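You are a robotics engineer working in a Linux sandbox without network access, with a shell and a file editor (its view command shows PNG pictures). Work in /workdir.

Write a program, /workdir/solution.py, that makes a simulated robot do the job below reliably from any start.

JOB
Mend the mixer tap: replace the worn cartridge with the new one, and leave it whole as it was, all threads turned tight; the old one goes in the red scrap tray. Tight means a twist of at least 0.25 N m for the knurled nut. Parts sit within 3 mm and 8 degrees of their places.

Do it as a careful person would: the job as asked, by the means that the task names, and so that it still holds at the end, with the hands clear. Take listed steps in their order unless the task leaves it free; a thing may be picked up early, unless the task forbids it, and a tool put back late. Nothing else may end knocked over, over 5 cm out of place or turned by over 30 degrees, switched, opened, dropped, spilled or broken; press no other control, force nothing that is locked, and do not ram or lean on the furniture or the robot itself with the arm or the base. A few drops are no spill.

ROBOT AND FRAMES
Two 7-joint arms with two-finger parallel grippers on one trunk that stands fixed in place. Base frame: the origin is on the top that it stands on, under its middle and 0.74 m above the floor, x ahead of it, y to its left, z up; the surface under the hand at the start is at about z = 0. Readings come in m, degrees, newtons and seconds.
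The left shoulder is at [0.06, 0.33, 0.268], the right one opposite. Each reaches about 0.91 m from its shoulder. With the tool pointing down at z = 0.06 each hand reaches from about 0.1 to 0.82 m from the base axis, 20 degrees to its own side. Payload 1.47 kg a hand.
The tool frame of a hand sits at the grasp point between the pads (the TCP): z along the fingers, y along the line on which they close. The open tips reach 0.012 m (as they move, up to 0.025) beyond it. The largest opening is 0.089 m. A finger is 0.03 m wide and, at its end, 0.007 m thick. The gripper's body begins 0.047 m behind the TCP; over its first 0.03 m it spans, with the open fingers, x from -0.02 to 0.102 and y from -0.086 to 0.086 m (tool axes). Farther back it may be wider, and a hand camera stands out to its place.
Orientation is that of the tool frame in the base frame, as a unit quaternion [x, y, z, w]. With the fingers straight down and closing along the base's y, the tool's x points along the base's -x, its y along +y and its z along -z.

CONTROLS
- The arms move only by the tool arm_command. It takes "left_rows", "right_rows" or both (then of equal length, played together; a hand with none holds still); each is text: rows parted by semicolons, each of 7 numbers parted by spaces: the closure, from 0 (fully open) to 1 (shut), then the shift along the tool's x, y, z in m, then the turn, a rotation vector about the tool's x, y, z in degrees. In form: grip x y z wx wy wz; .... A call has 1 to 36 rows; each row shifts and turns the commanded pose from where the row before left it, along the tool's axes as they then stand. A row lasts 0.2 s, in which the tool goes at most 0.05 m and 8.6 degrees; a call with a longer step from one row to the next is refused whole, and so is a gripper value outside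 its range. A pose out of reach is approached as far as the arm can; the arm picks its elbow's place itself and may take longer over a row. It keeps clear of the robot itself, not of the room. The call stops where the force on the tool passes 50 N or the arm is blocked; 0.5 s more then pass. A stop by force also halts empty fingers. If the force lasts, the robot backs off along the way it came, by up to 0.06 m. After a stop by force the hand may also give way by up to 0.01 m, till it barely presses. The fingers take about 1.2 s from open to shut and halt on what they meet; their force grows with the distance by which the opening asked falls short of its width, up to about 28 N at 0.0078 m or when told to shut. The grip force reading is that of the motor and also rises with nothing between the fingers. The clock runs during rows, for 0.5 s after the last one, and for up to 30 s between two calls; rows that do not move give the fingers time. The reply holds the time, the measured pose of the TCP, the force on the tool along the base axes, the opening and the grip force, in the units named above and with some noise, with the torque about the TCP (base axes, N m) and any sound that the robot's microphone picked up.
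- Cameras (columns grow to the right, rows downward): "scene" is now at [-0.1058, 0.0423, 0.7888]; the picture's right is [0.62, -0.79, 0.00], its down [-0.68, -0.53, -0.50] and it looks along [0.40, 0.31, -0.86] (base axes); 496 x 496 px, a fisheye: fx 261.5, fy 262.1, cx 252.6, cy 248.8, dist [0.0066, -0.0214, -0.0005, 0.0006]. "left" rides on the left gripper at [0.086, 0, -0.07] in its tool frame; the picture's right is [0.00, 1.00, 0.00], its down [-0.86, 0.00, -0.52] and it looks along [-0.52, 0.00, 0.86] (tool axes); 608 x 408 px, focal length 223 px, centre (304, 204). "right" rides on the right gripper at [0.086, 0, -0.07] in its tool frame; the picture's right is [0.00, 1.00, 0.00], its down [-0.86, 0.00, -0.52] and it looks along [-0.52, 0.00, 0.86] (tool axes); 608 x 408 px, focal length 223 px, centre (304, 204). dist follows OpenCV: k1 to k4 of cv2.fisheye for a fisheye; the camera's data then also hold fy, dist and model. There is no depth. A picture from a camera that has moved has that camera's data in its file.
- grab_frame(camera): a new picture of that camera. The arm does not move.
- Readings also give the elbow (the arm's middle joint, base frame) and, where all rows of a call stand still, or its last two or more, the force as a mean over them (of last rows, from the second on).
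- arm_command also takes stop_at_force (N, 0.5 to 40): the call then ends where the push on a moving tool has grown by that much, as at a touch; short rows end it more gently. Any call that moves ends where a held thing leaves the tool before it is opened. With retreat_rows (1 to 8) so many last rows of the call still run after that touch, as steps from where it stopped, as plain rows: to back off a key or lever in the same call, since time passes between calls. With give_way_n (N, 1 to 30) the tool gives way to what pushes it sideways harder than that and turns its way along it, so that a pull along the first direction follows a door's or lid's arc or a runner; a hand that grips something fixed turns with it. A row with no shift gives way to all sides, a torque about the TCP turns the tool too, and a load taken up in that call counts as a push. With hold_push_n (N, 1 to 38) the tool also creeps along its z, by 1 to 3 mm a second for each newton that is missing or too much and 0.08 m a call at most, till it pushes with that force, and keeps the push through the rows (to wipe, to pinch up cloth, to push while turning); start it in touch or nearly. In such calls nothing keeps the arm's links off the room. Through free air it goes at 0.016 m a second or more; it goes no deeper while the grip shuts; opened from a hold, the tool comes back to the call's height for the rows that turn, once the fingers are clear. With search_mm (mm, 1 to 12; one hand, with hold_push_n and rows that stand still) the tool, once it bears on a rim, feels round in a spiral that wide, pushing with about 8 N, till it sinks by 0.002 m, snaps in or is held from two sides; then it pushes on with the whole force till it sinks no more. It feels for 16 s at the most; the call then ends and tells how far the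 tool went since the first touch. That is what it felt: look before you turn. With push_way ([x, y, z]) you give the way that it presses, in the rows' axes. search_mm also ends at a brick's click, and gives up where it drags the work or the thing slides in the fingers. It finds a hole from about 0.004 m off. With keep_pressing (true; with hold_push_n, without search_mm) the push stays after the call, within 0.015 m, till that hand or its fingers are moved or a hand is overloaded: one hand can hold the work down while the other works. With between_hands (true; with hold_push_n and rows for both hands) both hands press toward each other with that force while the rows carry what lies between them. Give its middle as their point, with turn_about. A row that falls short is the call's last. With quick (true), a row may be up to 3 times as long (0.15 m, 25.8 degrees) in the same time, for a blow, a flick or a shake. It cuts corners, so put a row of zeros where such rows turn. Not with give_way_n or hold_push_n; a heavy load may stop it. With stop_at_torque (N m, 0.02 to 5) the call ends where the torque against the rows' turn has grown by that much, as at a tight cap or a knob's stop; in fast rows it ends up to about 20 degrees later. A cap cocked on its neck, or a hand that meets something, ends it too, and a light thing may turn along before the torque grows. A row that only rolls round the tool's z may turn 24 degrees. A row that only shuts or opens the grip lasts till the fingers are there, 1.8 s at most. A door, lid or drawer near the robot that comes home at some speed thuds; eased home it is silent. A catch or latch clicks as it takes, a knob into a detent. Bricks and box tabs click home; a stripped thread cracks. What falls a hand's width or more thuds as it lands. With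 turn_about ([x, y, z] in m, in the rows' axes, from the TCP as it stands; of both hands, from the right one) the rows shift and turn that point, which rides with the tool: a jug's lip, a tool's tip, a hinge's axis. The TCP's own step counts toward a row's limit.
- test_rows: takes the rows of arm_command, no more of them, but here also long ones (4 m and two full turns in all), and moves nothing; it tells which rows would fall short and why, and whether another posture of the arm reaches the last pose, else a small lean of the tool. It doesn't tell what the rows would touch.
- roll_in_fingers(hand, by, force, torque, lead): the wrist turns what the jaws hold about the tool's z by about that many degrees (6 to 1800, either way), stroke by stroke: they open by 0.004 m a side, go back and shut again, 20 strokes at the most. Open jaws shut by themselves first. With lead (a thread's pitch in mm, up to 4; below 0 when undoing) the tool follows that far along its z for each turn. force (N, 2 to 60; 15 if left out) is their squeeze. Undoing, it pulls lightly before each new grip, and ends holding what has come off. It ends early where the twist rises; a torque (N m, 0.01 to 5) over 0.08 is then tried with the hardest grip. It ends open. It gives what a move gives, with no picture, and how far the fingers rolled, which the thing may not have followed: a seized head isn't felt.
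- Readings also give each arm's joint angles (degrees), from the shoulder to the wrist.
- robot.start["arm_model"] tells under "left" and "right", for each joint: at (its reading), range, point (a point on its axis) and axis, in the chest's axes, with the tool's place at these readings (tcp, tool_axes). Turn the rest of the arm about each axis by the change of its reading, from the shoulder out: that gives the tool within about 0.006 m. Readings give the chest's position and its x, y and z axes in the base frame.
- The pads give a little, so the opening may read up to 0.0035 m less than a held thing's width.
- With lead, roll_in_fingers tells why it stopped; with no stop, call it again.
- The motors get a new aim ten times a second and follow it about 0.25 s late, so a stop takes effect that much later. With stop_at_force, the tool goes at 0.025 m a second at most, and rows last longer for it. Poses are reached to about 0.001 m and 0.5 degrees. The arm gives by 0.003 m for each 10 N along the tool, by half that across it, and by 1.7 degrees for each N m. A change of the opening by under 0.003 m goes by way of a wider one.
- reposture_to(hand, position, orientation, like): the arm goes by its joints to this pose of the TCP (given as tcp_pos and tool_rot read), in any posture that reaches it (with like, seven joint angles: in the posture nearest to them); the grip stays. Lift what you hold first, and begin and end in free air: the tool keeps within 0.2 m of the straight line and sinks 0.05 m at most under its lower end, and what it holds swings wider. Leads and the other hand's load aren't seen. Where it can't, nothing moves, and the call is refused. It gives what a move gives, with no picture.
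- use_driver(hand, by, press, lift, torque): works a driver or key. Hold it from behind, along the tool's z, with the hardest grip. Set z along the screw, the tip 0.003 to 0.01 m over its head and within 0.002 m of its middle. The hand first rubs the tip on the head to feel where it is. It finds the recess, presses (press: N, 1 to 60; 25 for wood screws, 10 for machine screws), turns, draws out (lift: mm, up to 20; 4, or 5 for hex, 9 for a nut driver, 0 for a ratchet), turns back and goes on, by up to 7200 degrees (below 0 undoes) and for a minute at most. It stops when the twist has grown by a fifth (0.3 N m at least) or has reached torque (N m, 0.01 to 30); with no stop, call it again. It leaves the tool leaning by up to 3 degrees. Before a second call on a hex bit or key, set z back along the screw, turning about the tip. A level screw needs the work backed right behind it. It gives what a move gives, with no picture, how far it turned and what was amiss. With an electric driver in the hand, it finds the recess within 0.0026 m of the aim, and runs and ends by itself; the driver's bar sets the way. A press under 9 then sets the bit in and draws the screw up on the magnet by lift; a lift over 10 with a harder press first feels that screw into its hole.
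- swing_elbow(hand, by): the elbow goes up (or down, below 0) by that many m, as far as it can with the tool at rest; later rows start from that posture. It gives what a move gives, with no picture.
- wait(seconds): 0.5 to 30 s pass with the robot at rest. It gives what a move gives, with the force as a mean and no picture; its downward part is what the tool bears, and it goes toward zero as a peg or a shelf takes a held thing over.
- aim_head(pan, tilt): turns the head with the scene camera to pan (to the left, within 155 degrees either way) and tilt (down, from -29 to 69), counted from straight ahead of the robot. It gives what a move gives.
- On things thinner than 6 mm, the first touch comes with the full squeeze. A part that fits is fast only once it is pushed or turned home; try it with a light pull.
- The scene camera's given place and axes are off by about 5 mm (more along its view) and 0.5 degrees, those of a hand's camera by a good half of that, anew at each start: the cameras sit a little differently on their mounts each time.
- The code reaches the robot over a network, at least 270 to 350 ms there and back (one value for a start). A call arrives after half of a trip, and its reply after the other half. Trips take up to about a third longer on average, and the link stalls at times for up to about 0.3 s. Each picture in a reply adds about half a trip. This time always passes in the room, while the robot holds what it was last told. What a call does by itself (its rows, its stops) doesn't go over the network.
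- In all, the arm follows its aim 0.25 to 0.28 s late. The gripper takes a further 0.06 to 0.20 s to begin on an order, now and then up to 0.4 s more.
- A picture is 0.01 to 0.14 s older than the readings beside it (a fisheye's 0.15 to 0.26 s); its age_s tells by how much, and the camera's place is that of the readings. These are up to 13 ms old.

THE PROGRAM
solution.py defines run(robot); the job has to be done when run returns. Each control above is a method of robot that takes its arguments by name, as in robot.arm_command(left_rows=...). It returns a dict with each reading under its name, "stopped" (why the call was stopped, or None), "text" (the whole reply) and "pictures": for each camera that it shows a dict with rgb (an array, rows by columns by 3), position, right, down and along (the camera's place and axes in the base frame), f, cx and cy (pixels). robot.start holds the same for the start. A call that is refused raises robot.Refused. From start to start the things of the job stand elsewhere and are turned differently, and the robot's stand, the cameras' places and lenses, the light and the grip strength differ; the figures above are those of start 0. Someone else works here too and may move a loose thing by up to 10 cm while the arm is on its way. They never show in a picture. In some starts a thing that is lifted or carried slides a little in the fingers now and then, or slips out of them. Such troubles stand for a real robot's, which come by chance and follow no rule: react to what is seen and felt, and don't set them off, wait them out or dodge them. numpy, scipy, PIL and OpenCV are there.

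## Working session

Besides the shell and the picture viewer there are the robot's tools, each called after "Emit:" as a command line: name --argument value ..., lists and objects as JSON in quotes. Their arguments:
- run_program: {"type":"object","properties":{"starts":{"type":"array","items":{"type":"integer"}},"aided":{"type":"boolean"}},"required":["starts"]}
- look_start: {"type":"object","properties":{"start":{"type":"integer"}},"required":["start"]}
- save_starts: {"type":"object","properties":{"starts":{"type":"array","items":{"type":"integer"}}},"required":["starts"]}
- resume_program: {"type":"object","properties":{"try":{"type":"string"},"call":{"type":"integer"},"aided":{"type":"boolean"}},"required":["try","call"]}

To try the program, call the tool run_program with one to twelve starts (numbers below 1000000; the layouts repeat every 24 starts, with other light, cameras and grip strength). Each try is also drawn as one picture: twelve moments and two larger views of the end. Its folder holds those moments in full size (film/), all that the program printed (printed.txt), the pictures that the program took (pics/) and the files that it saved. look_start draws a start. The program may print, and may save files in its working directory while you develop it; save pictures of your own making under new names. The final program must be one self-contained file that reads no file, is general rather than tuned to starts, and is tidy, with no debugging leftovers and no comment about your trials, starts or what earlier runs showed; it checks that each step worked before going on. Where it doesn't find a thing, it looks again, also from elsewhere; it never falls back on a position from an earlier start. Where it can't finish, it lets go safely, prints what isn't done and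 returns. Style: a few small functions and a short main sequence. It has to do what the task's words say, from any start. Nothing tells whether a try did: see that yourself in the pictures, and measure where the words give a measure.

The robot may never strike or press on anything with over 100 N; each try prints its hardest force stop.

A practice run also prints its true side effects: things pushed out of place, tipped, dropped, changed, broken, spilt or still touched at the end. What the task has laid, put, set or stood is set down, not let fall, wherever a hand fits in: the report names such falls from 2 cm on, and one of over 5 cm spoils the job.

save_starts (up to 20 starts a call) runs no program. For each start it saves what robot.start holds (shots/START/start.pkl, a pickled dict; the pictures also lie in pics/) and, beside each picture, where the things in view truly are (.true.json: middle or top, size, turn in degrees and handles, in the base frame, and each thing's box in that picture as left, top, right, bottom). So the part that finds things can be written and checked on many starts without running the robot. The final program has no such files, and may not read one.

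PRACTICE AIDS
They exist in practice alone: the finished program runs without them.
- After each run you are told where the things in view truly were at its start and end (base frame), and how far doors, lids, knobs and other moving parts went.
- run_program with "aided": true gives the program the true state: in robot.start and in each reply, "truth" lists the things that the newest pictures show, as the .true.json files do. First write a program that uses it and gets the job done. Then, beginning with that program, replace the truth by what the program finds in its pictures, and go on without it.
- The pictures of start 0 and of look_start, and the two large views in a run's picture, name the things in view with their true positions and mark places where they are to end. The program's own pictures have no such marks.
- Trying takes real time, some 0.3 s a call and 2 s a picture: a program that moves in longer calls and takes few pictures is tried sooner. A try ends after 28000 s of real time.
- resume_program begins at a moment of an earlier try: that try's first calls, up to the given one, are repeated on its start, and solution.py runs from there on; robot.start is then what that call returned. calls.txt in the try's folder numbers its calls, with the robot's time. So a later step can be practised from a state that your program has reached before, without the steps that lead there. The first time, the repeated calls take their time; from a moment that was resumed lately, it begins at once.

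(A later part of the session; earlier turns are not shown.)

```bash
cd /workdir; ls; wc -l src/*; cat mk.sh; cat src/a_head.py src/c_see.py
```

```text
__pycache__
dev
last.sh
lg.sh
ls_truth.py
mk.sh
mka.sh
mont.py
pics
runs
shots
solution.py
src
start0
v
   75 src/a_head.py
  185 src/b_arm.py
  182 src/c_see.py
   80 src/c_shapes.py
  205 src/d_cell.py
  304 src/e_job.py
 1031 total
#!/bin/bash
# usage: mk.sh [dev]
cd /workdir; cat src/a_head.py src/c_see.py src/c_shapes.py src/b_arm.py src/d_cell.py src/e_job.py > solution.py
for f in "$@"; do cat dev/$f.py >> solution.py; done; python3 dev/names.py; wc -l solution.py
"""Replace the cartridge of a mixer tap and put the tap together again."""
from contextlib import suppress
from dataclasses import dataclass, replace
from itertools import product

import cv2
import numpy as np
from scipy.optimize import least_squares
from scipy.spatial.transform import Rotation

UP = np.array([0.0, 0.0, 1.0])
HOVER, HIGH = 0.23, 0.35    # tool heights that clear the tap, and the leaflet too
OPENING = 0.089             # of the fingers
PADS, TIPS = 0.018, 0.024   # how far beyond the TCP the fingers pinch, and where they end
PRONE, RAISED = -30, 60     # the hand's pitch for taking a fallen part, and for standing it up
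BANKED = 55                 # its tilt to the side for standing up a part that it holds by top and foot
PITCH = 0.0015              # of the nut's thread
STROKE = 240                # degrees that the wrist turns the nut with one grip
TIGHT = 0.25                # N m
STANDOFF = 0.045            # from where the hand feels its way to a part or the table
CELL = 0.006                # the step of the table's map
LEVELS = np.arange(0, 0.2, 0.015)
GRID = np.stack(np.meshgrid(np.arange(-0.5, 1.1, CELL), np.arange(-1, 1, CELL), 0.0, indexing="ij"), -1)[:, :, 0]


class Failed(Exception):
    """A step did not work."""


def unit(angle):
    return np.array([np.cos(np.radians(angle)), np.sin(np.radians(angle)), 0.0])


def bearing(v):
    return np.degrees(np.arctan2(v[1], v[0]))


def wrap(angle):
    return (angle + 180) % 360 - 180


def spin(axis, angle):
    return Rotation.from_rotvec(np.multiply(axis, angle), degrees=True).as_matrix()


def at(p, z):
    return np.array([p[0], p[1], z])


def apart(p, q):
    """Horizontal distance."""
    return np.linalg.norm((np.asarray(p) - q)[..., :2], axis=-1)


def cells(points):
    """The rows and columns of the map under the points."""
    return np.int32(np.clip(np.round((points - GRID[0, 0])[..., :2] / CELL), 0, np.subtract(GRID.shape[:2], 1)))


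def lookup(values, points):
    return values[tuple(np.moveaxis(cells(points), -1, 0))]


def distances(free):
    """For each cell, the distance to the nearest one that is not free."""
    return cv2.distanceTransform(np.uint8(free), cv2.DIST_L2, 5) * CELL


def peaks(values, spacing, count):
    """The points of the map with the highest values above zero, spaced apart."""
    found, values = [], values.copy()
    while len(found) < count and values.max() > 0:
        found.append(GRID.reshape(-1, 3)[values.argmax()])
        values[apart(GRID, found[-1]) < spacing] = 0
    return found

# ---------------------------------------------------------------- seeing

@dataclass(frozen=True, eq=False)
class Shape:
    """The look of a thing: convex pieces, each a colour (or None) and its corners. The first gives the main colour."""
    pieces: list
    turns: int = 1              # how many turns about the vertical a search has to try
    ground: str = "table"       # the colour around it
    axis: tuple = (0, 0, 1)     # where its top points
    underside: tuple = ()       # further pieces that show from the side of its foot


@dataclass
class Place:
    """Where a thing is: the middle of its foot, its turn, and how well which shape matched a picture there."""
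    p: np.ndarray
    yaw: float = 0.0
    shape: Shape = None
    score: float = 0.0

    def put(self, points):
        return self.p + points @ spin(UP, self.yaw).T

    @property
    def axis(self):
        return spin(UP, self.yaw) @ self.shape.axis

    @property
    def upright(self):
        return self.axis[2] > 0.9


# Ranges of red over blue, of green over both, and the most brightness: logarithms, less those of the table.
COLOURS = {"table": ((-0.3, 0.22), (-0.08, 0.08), 9), "grey": ((0.2, 0.68), (-0.1, 0.1), 9),
           "black": ((0.18, 0.7), (-0.1, 0.1), -0.35), "wood": ((0.6, 1.3), (-0.12, 0.14), 9),
           "brass": ((0.65, 9), (0.12, 9), 9), "red": ((0.55, 9), (-9, -0.12), 9), "blue": ((-9, 0.35), (-9, -0.06), 9)}
SURE = 0.15     # the least score of a match that counts


def within(x, low, high, fringe):
    return np.clip(np.minimum(x - low, high - x) / fringe + 0.5, 0, 1)


def blur(image, sigma):
    return cv2.GaussianBlur(image, (0, 0), sigma)


def edges(image):
    """The strength of the image's edges, and their doubled direction as a vector of that length."""
    gy, gx = np.gradient(image, axis=(0, 1))
    strength = np.sqrt((gx * gx + gy * gy).sum(2, keepdims=True)) + 1e-6
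    return strength, np.dstack([(gx * gx - gy * gy).sum(2), 2 * (gx * gy).sum(2)]) / strength


def summit(scores):
    """The column and row of the highest score, to a fraction of a pixel."""
    row, column = np.unravel_index(scores.argmax(), scores.shape)
    padded = np.pad(scores, 1, "reflect")
    triples = padded[row + 1, column:column + 3], padded[row:row + 3, column + 1]
    return np.add((column, row), [(c - a) / (4 * b - 2 * a - 2 * c + 1e-9) for a, b, c in triples])


class View:
    """A picture with its camera, its edges, and its colours as told against those at some points of the table."""

    def __init__(self, picture, table, mount):
        self.picture = picture
        self.remount(mount)
        rgb = blur(picture["rgb"].astype(np.float32), 0.7)
        strength, direction = edges(rgb / (blur(rgb.mean(2), 8)[..., None] + 15))
        self.edges = direction / (strength + 0.06)
        log = np.log(rgb + 5)
        samples = self.sample(log, table[:, None])[:, 0]
        samples = samples[samples.min(1) > 2.5] if samples.min(1).max() > 2.5 else log.reshape(-1, 3)
        bluer = samples[np.argsort(samples[:, 0] - samples[:, 2])[:len(samples) // 2 + 1]]
        red, green, blue = np.moveaxis(log - np.median(bluer, 0), 2, 0)
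        warm, tint, light = red - blue, green - (red + blue) / 2, (red + green + blue) / 3
        self.off_hue = blur(warm - 3 * tint, 2)
        self.colours = {name: within(warm, *warms, 0.16) * within(tint, *tints, 0.06) * within(light, -9, lightest, 0.4)
                        for name, (warms, tints, lightest) in COLOURS.items()}
        self.colours["brass"] = np.maximum(self.colours["brass"], within(rgb[..., :2].min(2), 245, 999, 10))    # in glare

    def remount(self, mount):
        """Correct the camera's given pose by a shift and a turn in its own axes."""
        axes = np.column_stack([self.picture[k] for k in ("right", "down", "along")])
        self.eye = self.picture["position"] + axes @ mount[:3]
        self.axes = axes @ Rotation.from_rotvec(mount[3:]).as_matrix()

    def project(self, points):
        camera = self.picture
        d = (points - self.eye) @ self.axes
        if camera.get("model") == "fisheye":
            r = np.hypot(d[..., :1], d[..., 1:2]) + 1e-9
            angle = np.arctan2(r, d[..., 2:])
            scale = angle * np.polyval([*camera["dist"][::-1], 1], np.minimum(angle, 1.2)**2) / r
        else:
            scale = 1 / np.maximum(d[..., 2:], 1e-4)
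        return d[..., :2] * scale * [camera["f"], camera.get("fy", camera["f"])] + [camera["cx"], camera["cy"]]

    def sample(self, image, points):
        """The image's values at a grid of points in space; zero outside the picture."""
        return cv2.remap(image, self.project(points).astype(np.float32), None, cv2.INTER_LINEAR)

    def blank(self, corners):
        """Paint over what the convex piece with these corners covers, as bare table."""
        outline = cv2.convexHull(np.int32(np.clip(self.project(corners), -1000, 1600)))
        for name, image in {"edges": self.edges, **self.colours}.items():
            paint = int(name == "table")
            cv2.polylines(cv2.fillConvexPoly(image, outline, paint), [outline], True, paint, 3)

    def sketch(self, place):
        """Draw the shape at its place: the drawing's corner in the picture, its pieces' colours, and their masks."""
        shape = place.shape
        pieces = sorted(shape.pieces, key=lambda piece: (np.max(piece[1] @ shape.axis).round(5),
                                                         -apart(place.put(piece[1].mean(0)), self.eye)))
        if place.axis @ (self.eye - place.p) < 0:
            pieces = [*pieces[::-1], *shape.underside]
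        outlines = [np.clip(self.project(place.put(corners)), -100, 700) for _, corners in pieces]
        corner = np.floor(np.concatenate(outlines).min(0)).astype(int) - 5
        size = np.ceil(np.concatenate(outlines).max(0)).astype(int) + 6 - corner
        zoom = int(np.clip(250 / size.max(), 1, 4))
        canvas = np.zeros(size[::-1] * zoom, np.uint8)
        for k, outline in enumerate(outlines, 1):
            hull = cv2.convexHull(np.int32(((outline - corner + 0.5) * zoom - 0.5) * 16))
            cv2.fillConvexPoly(canvas, hull, k, shift=4)
        masks = [cv2.resize(np.float32(canvas == k), size, interpolation=cv2.INTER_AREA) for k in range(len(pieces) + 1)]
        return corner, [shape.ground] + [colour for colour, _ in pieces], np.dstack(masks)

    def match(self, place, slack, soft=0.6):
        """Slide the shape from its place by up to slack pixels to where it fits best; the score is 1 at most."""
        corner, colours, masks = self.sketch(place)

        def slide(image, weights):
            shift = np.column_stack([np.eye(2), slack - corner])
            window = cv2.warpAffine(image, shift, np.add(masks.shape[1::-1], 2 * slack), flags=cv2.INTER_NEAREST)
            return cv2.matchTemplate(window, weights, cv2.TM_CCORR)

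        strength, direction = edges(masks)
        scores = np.maximum(slide(self.edges, blur(direction, soft) / (strength.sum() + 1)), 0)
        masks[..., 0] *= blur(masks[..., 0], 2.5) < 0.95
        wanted = set(colours) - {None}
        for name in wanted:
            mask = masks[..., [colour == name for colour in colours]].sum(2)
            scores *= ((slide(self.colours[name], mask) + 2) / (mask.sum() + 2) * 0.8 + 0.2)**(2 / len(wanted))
        middle = place.p + place.shape.pieces[0][1][:, 2].max() * UP
        pixels_per_metre = (self.project(middle + 1e-4 * np.eye(3)[:2]) - self.project(middle)).T / 1e-4
        shift = np.linalg.lstsq(pixels_per_metre, summit(scores) - slack)[0]
        return replace(place, p=place.p + at(shift, 0), score=float(scores.max()))

    def refine(self, place):
        """Improve a rough match, turning it by ever smaller steps."""
        step = 180 / place.shape.turns
        for _ in range(5 if place.shape.turns > 1 else 2):
            yaws = place.yaw + step * np.array([-1, 0, 1] if place.shape.turns > 1 else [0])
            place, step = best(self.match(replace(place, yaw=yaw), 4) for yaw in yaws), step / 2
        return place

    def fit(self, shape, p, slack):
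        """The best match of the shape within about slack metres of p."""
        pixels = int(slack * self.picture["f"] / np.linalg.norm(p - self.eye)) + 2
        rough = [self.match(Place(p, yaw, shape), pixels, 1.5) for yaw in np.arange(shape.turns) * 360 / shape.turns]
        return best(self.refine(place) for place in sorted(rough, key=lambda place: -place.score)[:2])

    def search(self, shapes, region, guesses=()):
        """Match the shapes at the guesses, then where in the region their colour stands out from the table."""
        colour, corners = shapes[0].pieces[0]
        points, size = GRID + corners.mean(0) * UP, np.ptp(corners[:, 1])
        own, table = (self.sample(self.colours[name], points) for name in (colour, "table"))
        own = cv2.morphologyEx(own, cv2.MORPH_TOPHAT, np.ones((int(1.6 * size / CELL),) * 2))
        promise = blur(own, size / CELL / 3) * blur(table, size / CELL) * region
        found = Place(np.zeros(3))
        for p in [*guesses, *peaks(promise - 0.02, size, 5)]:
            fits = (self.fit(shape, p, 0.6 * size) for shape in shapes)
            found = best([found, *(place for place in fits if lookup(region, place.p))])
            if found.score > 1.5 * SURE:
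                break
        return found


def best(places):
    return max(places, key=lambda place: place.score, default=Place(np.zeros(3)))
```

```bash
cd /workdir; cat src/c_shapes.py src/b_arm.py
```

```text
# ---------------------------------------------------------------- the things

def circle(radius, centre=(0, 0), arc=(0, 360)):
    return np.array([at(centre, 0) + radius * unit(a) for a in np.linspace(*arc, 25)])


def oblong(x0, x1, y):
    return np.array([[x0, -y, 0], [x1, -y, 0], [x1, y, 0], [x0, y, 0]])


def piece(colour, *layers):
    """The convex piece round some outlines, each at its height."""
    return [(colour, np.concatenate([outline + z * UP for outline, z in layers]))]


def solid(colour, outline, z0, z1):
    """A prism whose top stands out against its sides."""
    return piece(colour, (outline, z0), (outline, z1)) + piece(colour, (outline, z1 + 1e-4))


def resting(pieces, underside, turns, falls, ground="table"):
    """The shapes of a part upright, and fallen over by each triple of turns about z, x and y."""
    shapes, body = [Shape(pieces, turns, ground)], pieces[0][1]
    for fall in falls:
        r = Rotation.from_euler("zxy", fall, degrees=True).as_matrix()
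        shift = at(r[:, 2] * body[:, 2].max() / 2, np.min(body @ r[2]))
        top, bottom = ([(colour, corners @ r.T - shift) for colour, corners in side] for side in (pieces, underside))
        shapes.append(Shape(top, turns if fall[2] > 90 else max(turns, 18), ground, r[:, 2], bottom))
    return tuple(shapes)


def cartridge(colour, stem):
    pieces = solid(colour, circle(0.0175), 0, 0.036) + solid(stem, oblong(-0.0048, 0.0048, 0.0048), 0.051, 0.066)
    neck = piece(None, (circle(0.012), 0.036), (circle(0.012), 0.051))
    lying = resting(pieces[:3] + neck, [], 18, [(0, 0, 90)], None)[1]
    for shade, arc in ("blue", (-32, 32)), (colour, (32, 148)), ("red", (148, 212)), (colour, (212, 328)):
        sector = np.concatenate([circle(0.0117, arc=arc), circle(0.0057, arc=arc)])
        pieces += piece(shade, (sector, 0.036), (sector, 0.051))
    return Shape(pieces, 18, None), lying


@dataclass(frozen=True, eq=False)
class Part:
    name: str
    shapes: tuple       # the upright one first
    width: float = 0    # between the fingers
    grip: float = 0     # height of the TCP over its foot when held
    gap: float = 0      # between the fingertips when they press it home,
    top: float = 0      # and how high over its foot they then touch it
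    seat: float = 0     # height of its foot when fitted,
    entry: float = 0    # and when it first meets the tap
    sure: float = SURE  # more for a part whose colour is common in the room


DOTS = {"red": np.array([-0.044, -0.0325, 0]), "blue": np.array([0.044, -0.0325, 0])}
BLOCK_TOP = 0.02
TAP = Part("tap", (Shape(
    solid("wood", oblong(-0.06, 0.06, 0.05), 0, BLOCK_TOP) + piece(None, (circle(0.026), 0.02), (circle(0.026), 0.106))
    + piece(None, (oblong(-0.086, -0.06, 0.014), 0.004)) + piece(None, (oblong(0.06, 0.086, 0.014), 0.004))
    + piece(None, *((circle(0.011)[:, ::-1] + (x, 0, 0), z) for x, z in ((0.025, 0.057), (0.16, 0.094), (0.185, 0.088))))
    + sum((piece(colour, (circle(0.008, p), BLOCK_TOP + 2e-4)) for colour, p in DOTS.items()), []), 24),))
TRAY = Part("scrap tray", (Shape(solid("red", oblong(-0.065, 0.065, 0.05), 0, 0.03), 24),))
HANDLE = Part("handle", resting(
    piece("grey", (circle(0.018), 0), (circle(0.018), 0.018), (circle(0.015), 0.022)) + piece("grey", (circle(0.015), 0.0221))
    + piece("grey", (oblong(0.016, 0.017, 0.0065), 0.0185), (oblong(0.08, 0.081, 0.007), 0.028), (oblong(0.08, 0.081, 0.007), 0.032)),
    piece("grey", (circle(0.018), 0)) + piece(None, (oblong(-0.006, 0.006, 0.006), 0)),
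    36, [(-8, 90, 0), (8, -90, 0), (0, 0, 186)]),
    width=0.036, grip=0.0255, gap=0, top=0.0255, seat=0.135, entry=0.149, sure=0.2)
DOME = Part("trim dome", resting(
    piece("black", (circle(0.027), 0), (circle(0.027), 0.016), (circle(0.022), 0.0235), (circle(0.013), 0.0255))
    + piece(None, (circle(0.013), 0.0256)), piece(None, (circle(0.013), 0.0245)), 1, [(0, 0, 90), (0, 0, 180)]),
    width=0.054, grip=0.0255, gap=0.032, top=0.0275, seat=0.103, entry=0.149, sure=0.2)
NUT = Part("knurled nut", resting(
    solid("brass", circle(0.024), 0, 0.0143) + piece(None, (circle(0.0123), 0.0145)),
    piece("brass", (circle(0.02), 0)) + piece(None, (circle(0.0123), 0.012)), 1, [(0, 0, 90), (0, 0, 180)]),
    width=0.048, grip=0.025, gap=0.032, top=0.0165, seat=0.105, entry=0.149)
NEW = Part("new cartridge", cartridge("grey", "brass"), width=0.024, grip=0.063, gap=0, top=0.069, seat=0.08, entry=0.113)
WORN = replace(NEW, name="worn cartridge", shapes=cartridge("wood", None), sure=0.2)


# ---------------------------------------------------------------- moving

@dataclass
class Hold:
    """How a part sits in the fingers."""
    part: Part
    yaw: float      # its turn from the hand's heading
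    tilt: tuple     # the hand's pitch and bank for setting it down
    drop: float     # from the pads down to its foot
    ready: bool     # whether it stands upright along the tool's axis


class Slipped(Exception):
    """The held part has left the fingers above that place."""

    def __init__(self, part, place):
        super().__init__(f"the {part.name} slipped from the fingers")
        self.part, self.place = part, place


class Arm:
    """One arm. The hand's heading is the bearing of its camera side, and a pitch raises that side."""

    def __init__(self, robot, side):
        model = robot.start["arm_model"][side]
        self.robot, self.side, self.reply = robot, side, robot.start
        self.shoulder = np.add(model["point"][0], robot.start["chest position"])
        self.mirror = np.sign(model["axis"][0][2])
        self.grip, self.hold, self.parked = 0.0, None, False
        self.home = at(self.shoulder + 0.4 * unit(self.outward(self.pos)), HIGH)

    def read(self, name):
        return self.reply[f"{self.side}_{name}"]

    @property
    def pos(self):
        return np.array(self.read("tcp_pos"))

    @property
    def rot(self):
        return Rotation.from_quat(self.read("tool_rot")).as_matrix()

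    @property
    def heading(self):
        return bearing(self.rot[:, 1]) + 90

    def outward(self, p):
        return bearing(p - self.shoulder)

    def turn(self, p, heading):
        """The wrist's roll from the middle of its range."""
        return wrap(heading - self.outward(p))

    def wrist(self, p, fingers):
        """The wrist's reach and height from the shoulder, with the TCP at p and the fingers pointing that way."""
        out = unit(self.outward(p))
        across = out - fingers * (out @ fingers)
        wrist = p - self.shoulder - 0.247 * fingers - 0.076 * across / np.linalg.norm(across)
        return wrist @ out, wrist[2]

    def overreach(self, p, fingers):
        reach, height = self.wrist(p, fingers)
        span = np.hypot(reach, height)
        return max(0, 0.085 - reach, 0.145 - span, span - 0.63, 0.13 - self.shoulder[2] - height)

    def lean(self, p):
        """The least lean of the fingers away from the shoulder with which the hand gets to p."""
        side = unit(self.outward(p) - 90)
        return next((a for a in sorted(range(-40, 50), key=abs) if not self.overreach(p, spin(side, a) @ -UP)), 60)

    def aim(self, p, heading, pitch=0, bank=0):
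        """The hand's axes at p: so tilted, or else as nearly straight down as the arm allows."""
        tilt = pitch * unit(heading - 90) + bank * unit(heading) if pitch or bank else self.lean(p) * unit(self.outward(p) - 90)
        return spin(tilt, 1) @ spin(UP, heading) @ np.diag([1.0, -1.0, -1.0])

    def rows(self, p, r, step, turn=8.0):
        """Rows straight to the pose, the last steps ever shorter."""
        shift, twist = self.rot.T @ (p - self.pos), Rotation.from_matrix(self.rot.T @ r).as_rotvec(degrees=True)
        n = int(max(np.linalg.norm(shift) / step, np.linalg.norm(twist) / turn)) + 1
        marks = np.append(np.arange(n), [n - 0.4, n - 0.1, n]) / n
        return [[*(shift @ spin(twist, a) * (b - a)), *(twist * (b - a))] for a, b in zip(marks, marks[1:])]

    def text(self, rows):
        return {f"{self.side}_rows": "; ".join(" ".join(f"{v:.5f}" for v in (self.grip, *row)) for row in rows)}

    def call(self, control, **arguments):
        start = self.pos
        try:
            self.reply = getattr(self.robot, control)(**arguments)
        except self.robot.Refused as refusal:
            raise Failed(f"the {self.side} arm refuses: {refusal}") from None
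        if self.hold and self.read("width") < 0.006:
            hold, self.hold = self.hold, None
            raise Slipped(hold.part, Place(at(start + self.pos, 0) / 2, self.heading + hold.yaw, hold.part.shapes[0]))
        return self.reply["stopped"]

    def play(self, rows, **options):
        """Play rows; tell why they stopped, if they did."""
        for k in range(0, len(rows), 36):
            if self.call("arm_command", **self.text(rows[k:k + 36]), **options):
                break
        return self.reply["stopped"]

    def nudge(self, forward=0.0, roll=0.0, **options):
        """Make one small step along and about the tool's axis, and come to rest."""
        return self.play([[0, 0, forward, 0, 0, roll]] + [[0] * 6] * 2, **options)

    def fingers(self, gap):
        self.grip = float(np.clip(1 - gap / OPENING, 0, 1))
        self.play([[0] * 6])

    def roll(self, angle, step=24.0, lead=0.0, **options):
        """Turn about the tool's axis, clockwise from above, advancing by lead a turn."""
        n = int(abs(angle) / (step + 1e-6)) + 1
        return self.play([[0, 0, lead * angle / 360 / n, 0, 0, angle / n]] * n, **options)

    def check_reach(self, p, r):
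        if f"{self.side} hand would fall short" in self.robot.test_rows(**self.text(self.rows(p, r, 4, 180))):
            raise Failed(f"the {self.side} hand would fall short")

    def move(self, p, r, step=0.035, slack=0.015):
        """Go straight to a pose; among the things, unless going up, slowly and ready to stop."""
        if p[2] < min(HOVER - 0.03, self.pos[2] + 0.02):
            stopped = self.play(self.rows(p, r, step, 3), stop_at_force=12)
        else:
            stopped = self.play(self.rows(p, r, step))
        if stopped or np.linalg.norm(self.pos - p) > slack:
            raise Failed(f"the {self.side} hand did not get through: {stopped or 'out of reach'}")

    def settle(self, p, r):
        """Go to a pose close by, exactly."""
        for _ in range(2):
            if np.linalg.norm(self.pos - p) > 0.0008 or np.linalg.norm(self.rot - r) > 0.02:
                self.move(p, r, 0.02)

    def feel(self, p, force):
        """Go slowly toward p; tell whether the hand touched something on the way."""
        return bool(self.play(self.rows(p, self.rot, 0.005), stop_at_force=force))

    def rise(self, z):
        """Go straight up; a tilted hand straightens only above the things."""
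        if self.pos[2] < HOVER - 0.05 and self.rot[2, 2] > -0.95:
            self.move(at(self.pos, HOVER - 0.03), self.rot, slack=0.1)
        if self.pos[2] < z - 0.01:
            self.move(at(self.pos, z), self.aim(at(self.pos, z), self.heading), slack=0.05)

    def repose(self, p, r, joints):
        """Go to a pose by the joints, in the posture nearest to these; where the robot finds no way, ask it again."""
        for _ in range(3):
            with suppress(Failed):
                stopped = self.call("reposture_to", hand=self.side, position=p.tolist(),
                                    orientation=Rotation.from_matrix(r).as_quat().tolist(), like=[float(j) for j in joints])
                break
        else:
            stopped = "no way found"
        if stopped:
            raise Failed(f"the {self.side} arm did not get through: {stopped}")

    def swing(self, p, heading):
        """Go by the joints to p, with the elbow up in the arm's own plane."""
        upper, fore, r = 0.2977, 0.3512, self.aim(p, heading)
        reach, height = self.wrist(p, r[:, 2])
        d = np.clip(np.hypot(reach, height), 0.1, 0.64)
        lift = np.degrees(np.arctan2(reach, height) - np.arccos((upper**2 + d**2 - fore**2) / (2 * upper * d))) - 10
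        bend = 203 - np.degrees(np.arccos((upper**2 + fore**2 - d**2) / (2 * upper * fore)))
        self.repose(p, r, [self.mirror * self.outward(p), lift, 0, bend, 0,
                           180 - lift - bend - self.lean(p), -self.mirror * self.turn(p, heading)])

    def park(self, parked=True):
        """Stand upright, out of the way of the other arm and the head camera, or come down, where the arm began."""
        if parked != self.parked:
            out = self.outward(self.home)
            self.rise(HIGH)
            self.swing(self.home, out)
            if parked:
                p = self.shoulder + 0.12 * unit(out) + 0.86 * UP
                self.repose(p, self.aim(p, out, 175), [self.mirror * out, -9, 0, 49, 0, -35, 0])
            self.parked = parked

    def arc(self, p):
        """The points that the hand passes as it swings to p."""
        ends = [(self.outward(q), apart(q, self.shoulder)) for q in (self.pos, p)]
        return np.array([self.shoulder + reach * unit(angle) for angle, reach in np.linspace(*ends, 30)])
```

```bash
cd /workdir; cat src/d_cell.py
```

```text
# ---------------------------------------------------------------- finding things, and room among them

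HAND = np.array([*product((-0.015, 0.015), (-0.042, 0.042), (TIPS, 0.008, -0.008)),
                 *product((-0.015, 0.015), (-0.07, -0.045, 0.045, 0.07), [-0.028]),
                 *product(np.linspace(-0.02, 0.1, 7), np.linspace(-0.08, 0.08, 9), [-0.047]), (0.115, 0, -0.07),
                 *product((-0.05, 0, 0.05), (-0.05, 0, 0.05), (-0.1, -0.15, -0.2, -0.25))])
FINGER = np.array([*product((-0.016, 0.016), (0.044, 0.052), [0.014]), *product((-0.02, 0.02), (0.035, 0.086), [-0.047])])


class Cell:
    """The robot and what it knows: where it has seen the bare table, and where the things are."""

    def __init__(self, robot):
        self.robot, self.arms = robot, [Arm(robot, side) for side in ("left", "right")]
        self.mounts = {camera: np.zeros(6) for camera in ("left", "right", "scene")}
        self.table, self.bare = apart(GRID, 0) < 0.3, np.zeros(GRID.shape[:2], bool)
        self.places, self.hints, self.fitter, self.inset = {}, {}, None, None
        self.tried, self.spots = [], []

    @property
    def tap(self):
        return self.places[TAP]

    def look(self, camera):
        picture = self.robot.grab_frame(camera=camera)["pictures"][camera]
        view = View(picture, GRID[self.table][::7], self.mounts[camera])
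        self.bare |= (view.sample(view.colours["table"], GRID) > 0.7) & (apart(GRID, view.eye) < 1.5 * view.eye[2])
        return view

    def room(self, ignore=None):
        """For each level of height and each cell, the distance to the nearest thing. What is unknown counts as tall."""
        known, solid = np.zeros(GRID.shape[:2], np.uint8), np.zeros((len(LEVELS), *GRID.shape[:2]), np.uint8)
        for part, place in self.places.items():
            for corners in (place.put(corners) for _, corners in place.shape.pieces):
                outline = cv2.fillConvexPoly(0 * known, cv2.convexHull(cells(corners)[:, ::-1].copy()), 1)
                known |= outline
                if part is not ignore:
                    solid[(LEVELS > corners[:, 2].min() - 0.02) & (LEVELS < corners[:, 2].max() + 0.003)] |= outline
        unknown = np.uint8(~(self.bare & self.table) & (cv2.dilate(known, np.ones((11, 11))) == 0))
        return np.array([distances(level == 0) for level in solid | cv2.morphologyEx(unknown, cv2.MORPH_OPEN, np.ones((4, 4)))])

    def awkward(self, points, *arms):
        """How far the points lie outside the region in which these arms work at ease, the helper's elbow over the table."""
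        cost = 0
        for arm in self.arms:
            reach = apart(points, arm.shoulder)
            cost += np.maximum(0, (0.22 if set(arms) == {arm} else 0.28) - reach) + (arm in arms) * np.maximum(0, reach - 0.6)
            cost += (arm in arms) * np.maximum(0, arm.shoulder[0] - 0.1 - points[..., 0])
            if arm in arms and arm is not self.fitter:
                elbow = arm.shoulder - (points - arm.shoulder) * np.maximum(0, 0.42 / (reach[..., None] + 1e-6) - 1)
                cost += 5 * np.maximum(0, min(0.14, lookup(self.inset, arm.shoulder)) - lookup(self.inset, elbow))
        return cost

    def nearest(self, p):
        return min(self.arms, key=lambda arm: apart(p, arm.shoulder))

    def arm_for(self, p, wanted=None):
        return min(self.arms, key=lambda arm: apart(p, arm.shoulder) + 10 * self.awkward(p, arm) - 0.5 * (arm is wanted))

    def travel(self, arm, p, r):
        """Move one hand up, across and down to a pose, high where it passes anything tall, with the other arm parked."""
        for each in sorted(self.arms, key=lambda each: each is arm):
            each.park(each is not arm)
        heading = bearing(r[:, 1]) + 90
        if apart(arm.pos, p) > 0.015 or np.linalg.norm(arm.rot - r) > 0.3:
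            room = lookup(self.room()[-1], arm.arc(p))
            top = at(p, max(p[2], HOVER if room.min() > min(0.12, room[0] - 0.02, room[-1] - 0.02) else HIGH))
            arm.rise(top[2])
            arm.swing(top, heading)
            if np.linalg.norm(arm.rot - r) > 0.3:
                arm.move(at(p, max(p[2], HOVER)), r, slack=0.06)
        if np.linalg.norm(arm.pos - p) > 0.002 or np.linalg.norm(arm.rot - r) > 0.03:
            arm.check_reach(p, r)
            arm.move(p, r)

    def hover(self, arm, options, part):
        """Of some (drawback, position, axes), take the pose with the most room that has not failed yet; stop short of it."""
        room = self.room(ignore=part)

        def crowding(points, margin):
            levels = np.maximum(0, np.searchsorted(LEVELS, points[:, 2]) - 1)
            return np.sum(np.maximum(0, 1 - room[(levels, *cells(points).T)] / margin)**3)

        def cost(option):
            drawback, p, r = option
            wrist = p - 0.25 * r[:, 2] - 0.06 * UP
            forearm = np.linspace(wrist, wrist - 0.12 * unit(arm.outward(wrist)), 3)
            return (drawback + 0.08 * crowding(p + HAND @ r.T, 0.035) + 0.5 * (wrist[2] < 0.17) * crowding(forearm, 0.2)
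                    + sum(5 * arm.overreach(p - back * r[:, 2], r[:, 2]) for back in (0, STANDOFF))
                    + sum(0.4 for q, s in self.tried if apart(p, q) < 0.02 and np.linalg.norm(r - s) < 0.6)
                    + strain(arm.turn(p, bearing(r[:, 1]) + 90)))

        for _, p, r in sorted(options, key=cost)[:4]:
            with suppress(Failed):
                self.tried.append((p, r))
                self.travel(arm, p + STANDOFF * (UP if arm.hold else -r[:, 2]), r)
                arm.check_reach(p, r)
                return p, r
        raise Failed(f"the {arm.side} hand cannot get down there")

    def survey(self):
        """Map the table with the head camera, and note where the tap and the tray seem to be."""
        for arm in self.arms:
            arm.park()
        views = []
        for pan in 0, -60, 60:
            self.robot.aim_head(pan=pan, tilt=69)
            views.append(self.look("scene"))
        self.bare &= np.any([view.sample(view.off_hue - 0.12, GRID) < 0 for view in views], 0)
        sure = cv2.morphologyEx(np.uint8(self.bare), cv2.MORPH_OPEN, np.ones((9, 9)))
        outlines, _ = cv2.findContours(sure, cv2.RETR_EXTERNAL, cv2.CHAIN_APPROX_NONE)
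        corners = cv2.boxPoints(cv2.minAreaRect(max(outlines, key=cv2.contourArea)))
        self.table = cv2.fillConvexPoly(0 * sure, np.int32(corners), 1) > 0
        self.inset = distances(self.table) - distances(~self.table)
        for foot, radius in [(np.zeros(3), 0.08)] + [(arm.shoulder, 0.06) for arm in self.arms]:
            self.table &= apart(GRID, foot) > radius
        hidden = peaks(distances(self.table & ~self.bare) - 0.03, 0.25, 6)
        hidden.sort(key=lambda p: self.awkward(p, self.arm_for(p)))
        for part in TAP, TRAY:
            found = sorted((view.search(part.shapes, self.table) for view in views), key=lambda place: -place.score)
            self.hints[part] = [place.p for place in found if place.score] + hidden
        self.fitter = self.nearest(next(iter(self.hints[TAP]), UP))

    def peek(self, arm, target):
        """Take a picture from as nearly over the target as the hand gets at ease, from a spot not yet used in this search."""
        cost = apart(GRID, target) + 20 * np.maximum(0, 0.145 - self.room()[-1]) + 4 * self.awkward(GRID, arm)
        spot = at(GRID.reshape(-1, 3)[np.argmin(cost + sum(apart(GRID, spot) < 0.06 for spot in self.spots))], HOVER)
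        self.spots.append(spot)
        turn = arm.turn(spot, bearing(target - spot)) % 180 - 90 if apart(target, spot) > 0.04 else 0
        if not arm.hold and arm.grip:
            arm.fingers(OPENING)
        self.travel(arm, spot, arm.aim(spot, arm.outward(spot) + turn))
        view = self.look(arm.side)
        for side in -1, 1:
            view.blank(arm.pos + FINGER * (1, side, 1) @ arm.rot.T)
        return view

    def sight(self, part, arm, target):
        """The best match of a thing around the target, with the other known things painted over."""
        view = self.peek(arm, target)
        for other, place in self.places.items():
            loose = other is not TAP and not on_tap(place)
            if other not in (part, TRAY) and (not loose or (place := view.fit(place.shape, place.p, 0.04)).score > other.sure):
                for colour, corners in place.shape.pieces:
                    if colour != "wood" or part is WORN:
                        view.blank(place.put(corners))
        view.colours["table"] = np.maximum(view.colours["table"], view.colours["wood"] * (part in (HANDLE, DOME, NUT)))
        return view.search(part.shapes, self.table & ((apart(GRID, arm.pos) < 0.35) | (apart(GRID, target) < 0.15)), [target])

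    def find(self, part, holder=None):
        """Look for a thing where it was or seemed to be, then ever farther around. A new place has to be seen twice."""
        known = [at(self.places[part].p, 0)] if part in self.places else []
        targets, seen = known or list(self.hints.get(part, [])), list(known)
        targets += sorted(peaks(self.room()[0] - 0.06, 0.18, 24), key=lambda p: apart(p, targets[0] if targets else 0))
        for target in targets[:10 if seen else 20]:
            arm = holder or self.arm_for(targets[0] if part in self.places else target, self.fitter)
            with suppress(Failed):
                for _ in range(2):
                    place = self.sight(part, arm, target)
                    if place.score < part.sure:
                        break
                    if any(apart(p, place.p) < 0.02 for p in seen):
                        self.places[part], self.spots = place, []
                        return place
                    seen.append(target := place.p)
        raise Failed(f"the {part.name} is nowhere to be seen")

    def measure_tap(self):
        """Fix the tap's place, and the mount of the hand's camera with it, from the dots seen from several sides."""
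        rough = self.find(TAP)
        self.fitter = arm = self.nearest(rough.p)
        seen = []
        for y, (turn, z) in product((-0.06, -0.03, -0.1), ((120, HOVER), (40, HIGH), (-40, HOVER), (-120, HIGH))):
            if len(seen) >= 7 and turn == 120:
                break
            p = rough.put(np.array([0, y, z]))
            self.travel(arm, p, arm.aim(p, arm.outward(p) + turn))
            view = self.look(arm.side)
            block = view.refine(view.match(rough, 15))
            for colour, centre in DOTS.items():
                dot = view.fit(Shape(piece(colour, (circle(0.008), BLOCK_TOP)), 1, "wood"), block.put(centre), 0.008)
                if dot.score > 2 * SURE:
                    seen.append((view, centre + BLOCK_TOP * UP, view.project(dot.p + BLOCK_TOP * UP)))

        def misfit(x):
            tap = Place(at(x[:2], 0), x[2])
            for view, _, _ in seen:
                view.remount(x[3:])
            return np.concatenate([view.project(tap.put(point)) - pixel for view, point, pixel in seen] + [40 * x[3:]])

        fit = least_squares(misfit, [*rough.p[:2], rough.yaw, *np.zeros(6)], loss="soft_l1", f_scale=0.3, x_scale="jac")
        if len(seen) < 5 or np.median(np.abs(fit.fun)) > 0.5:
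            raise Failed("the tap cannot be measured")
        self.mounts[arm.side] = fit.x[3:]
        self.places[TAP] = replace(rough, p=at(fit.x[:2], 0), yaw=fit.x[2])
        self.hints[NEW] = [self.tap.p]
        for part in WORN, NUT, DOME, HANDLE:
            self.places[part] = Place(at(self.tap.p, part.seat), self.tap.yaw, part.shapes[0])


def strain(turn):
    """The drawback of a roll of the wrist near the end of its range."""
    return 0.01 * (turn / 140)**4 + (abs(turn) > 166)
```

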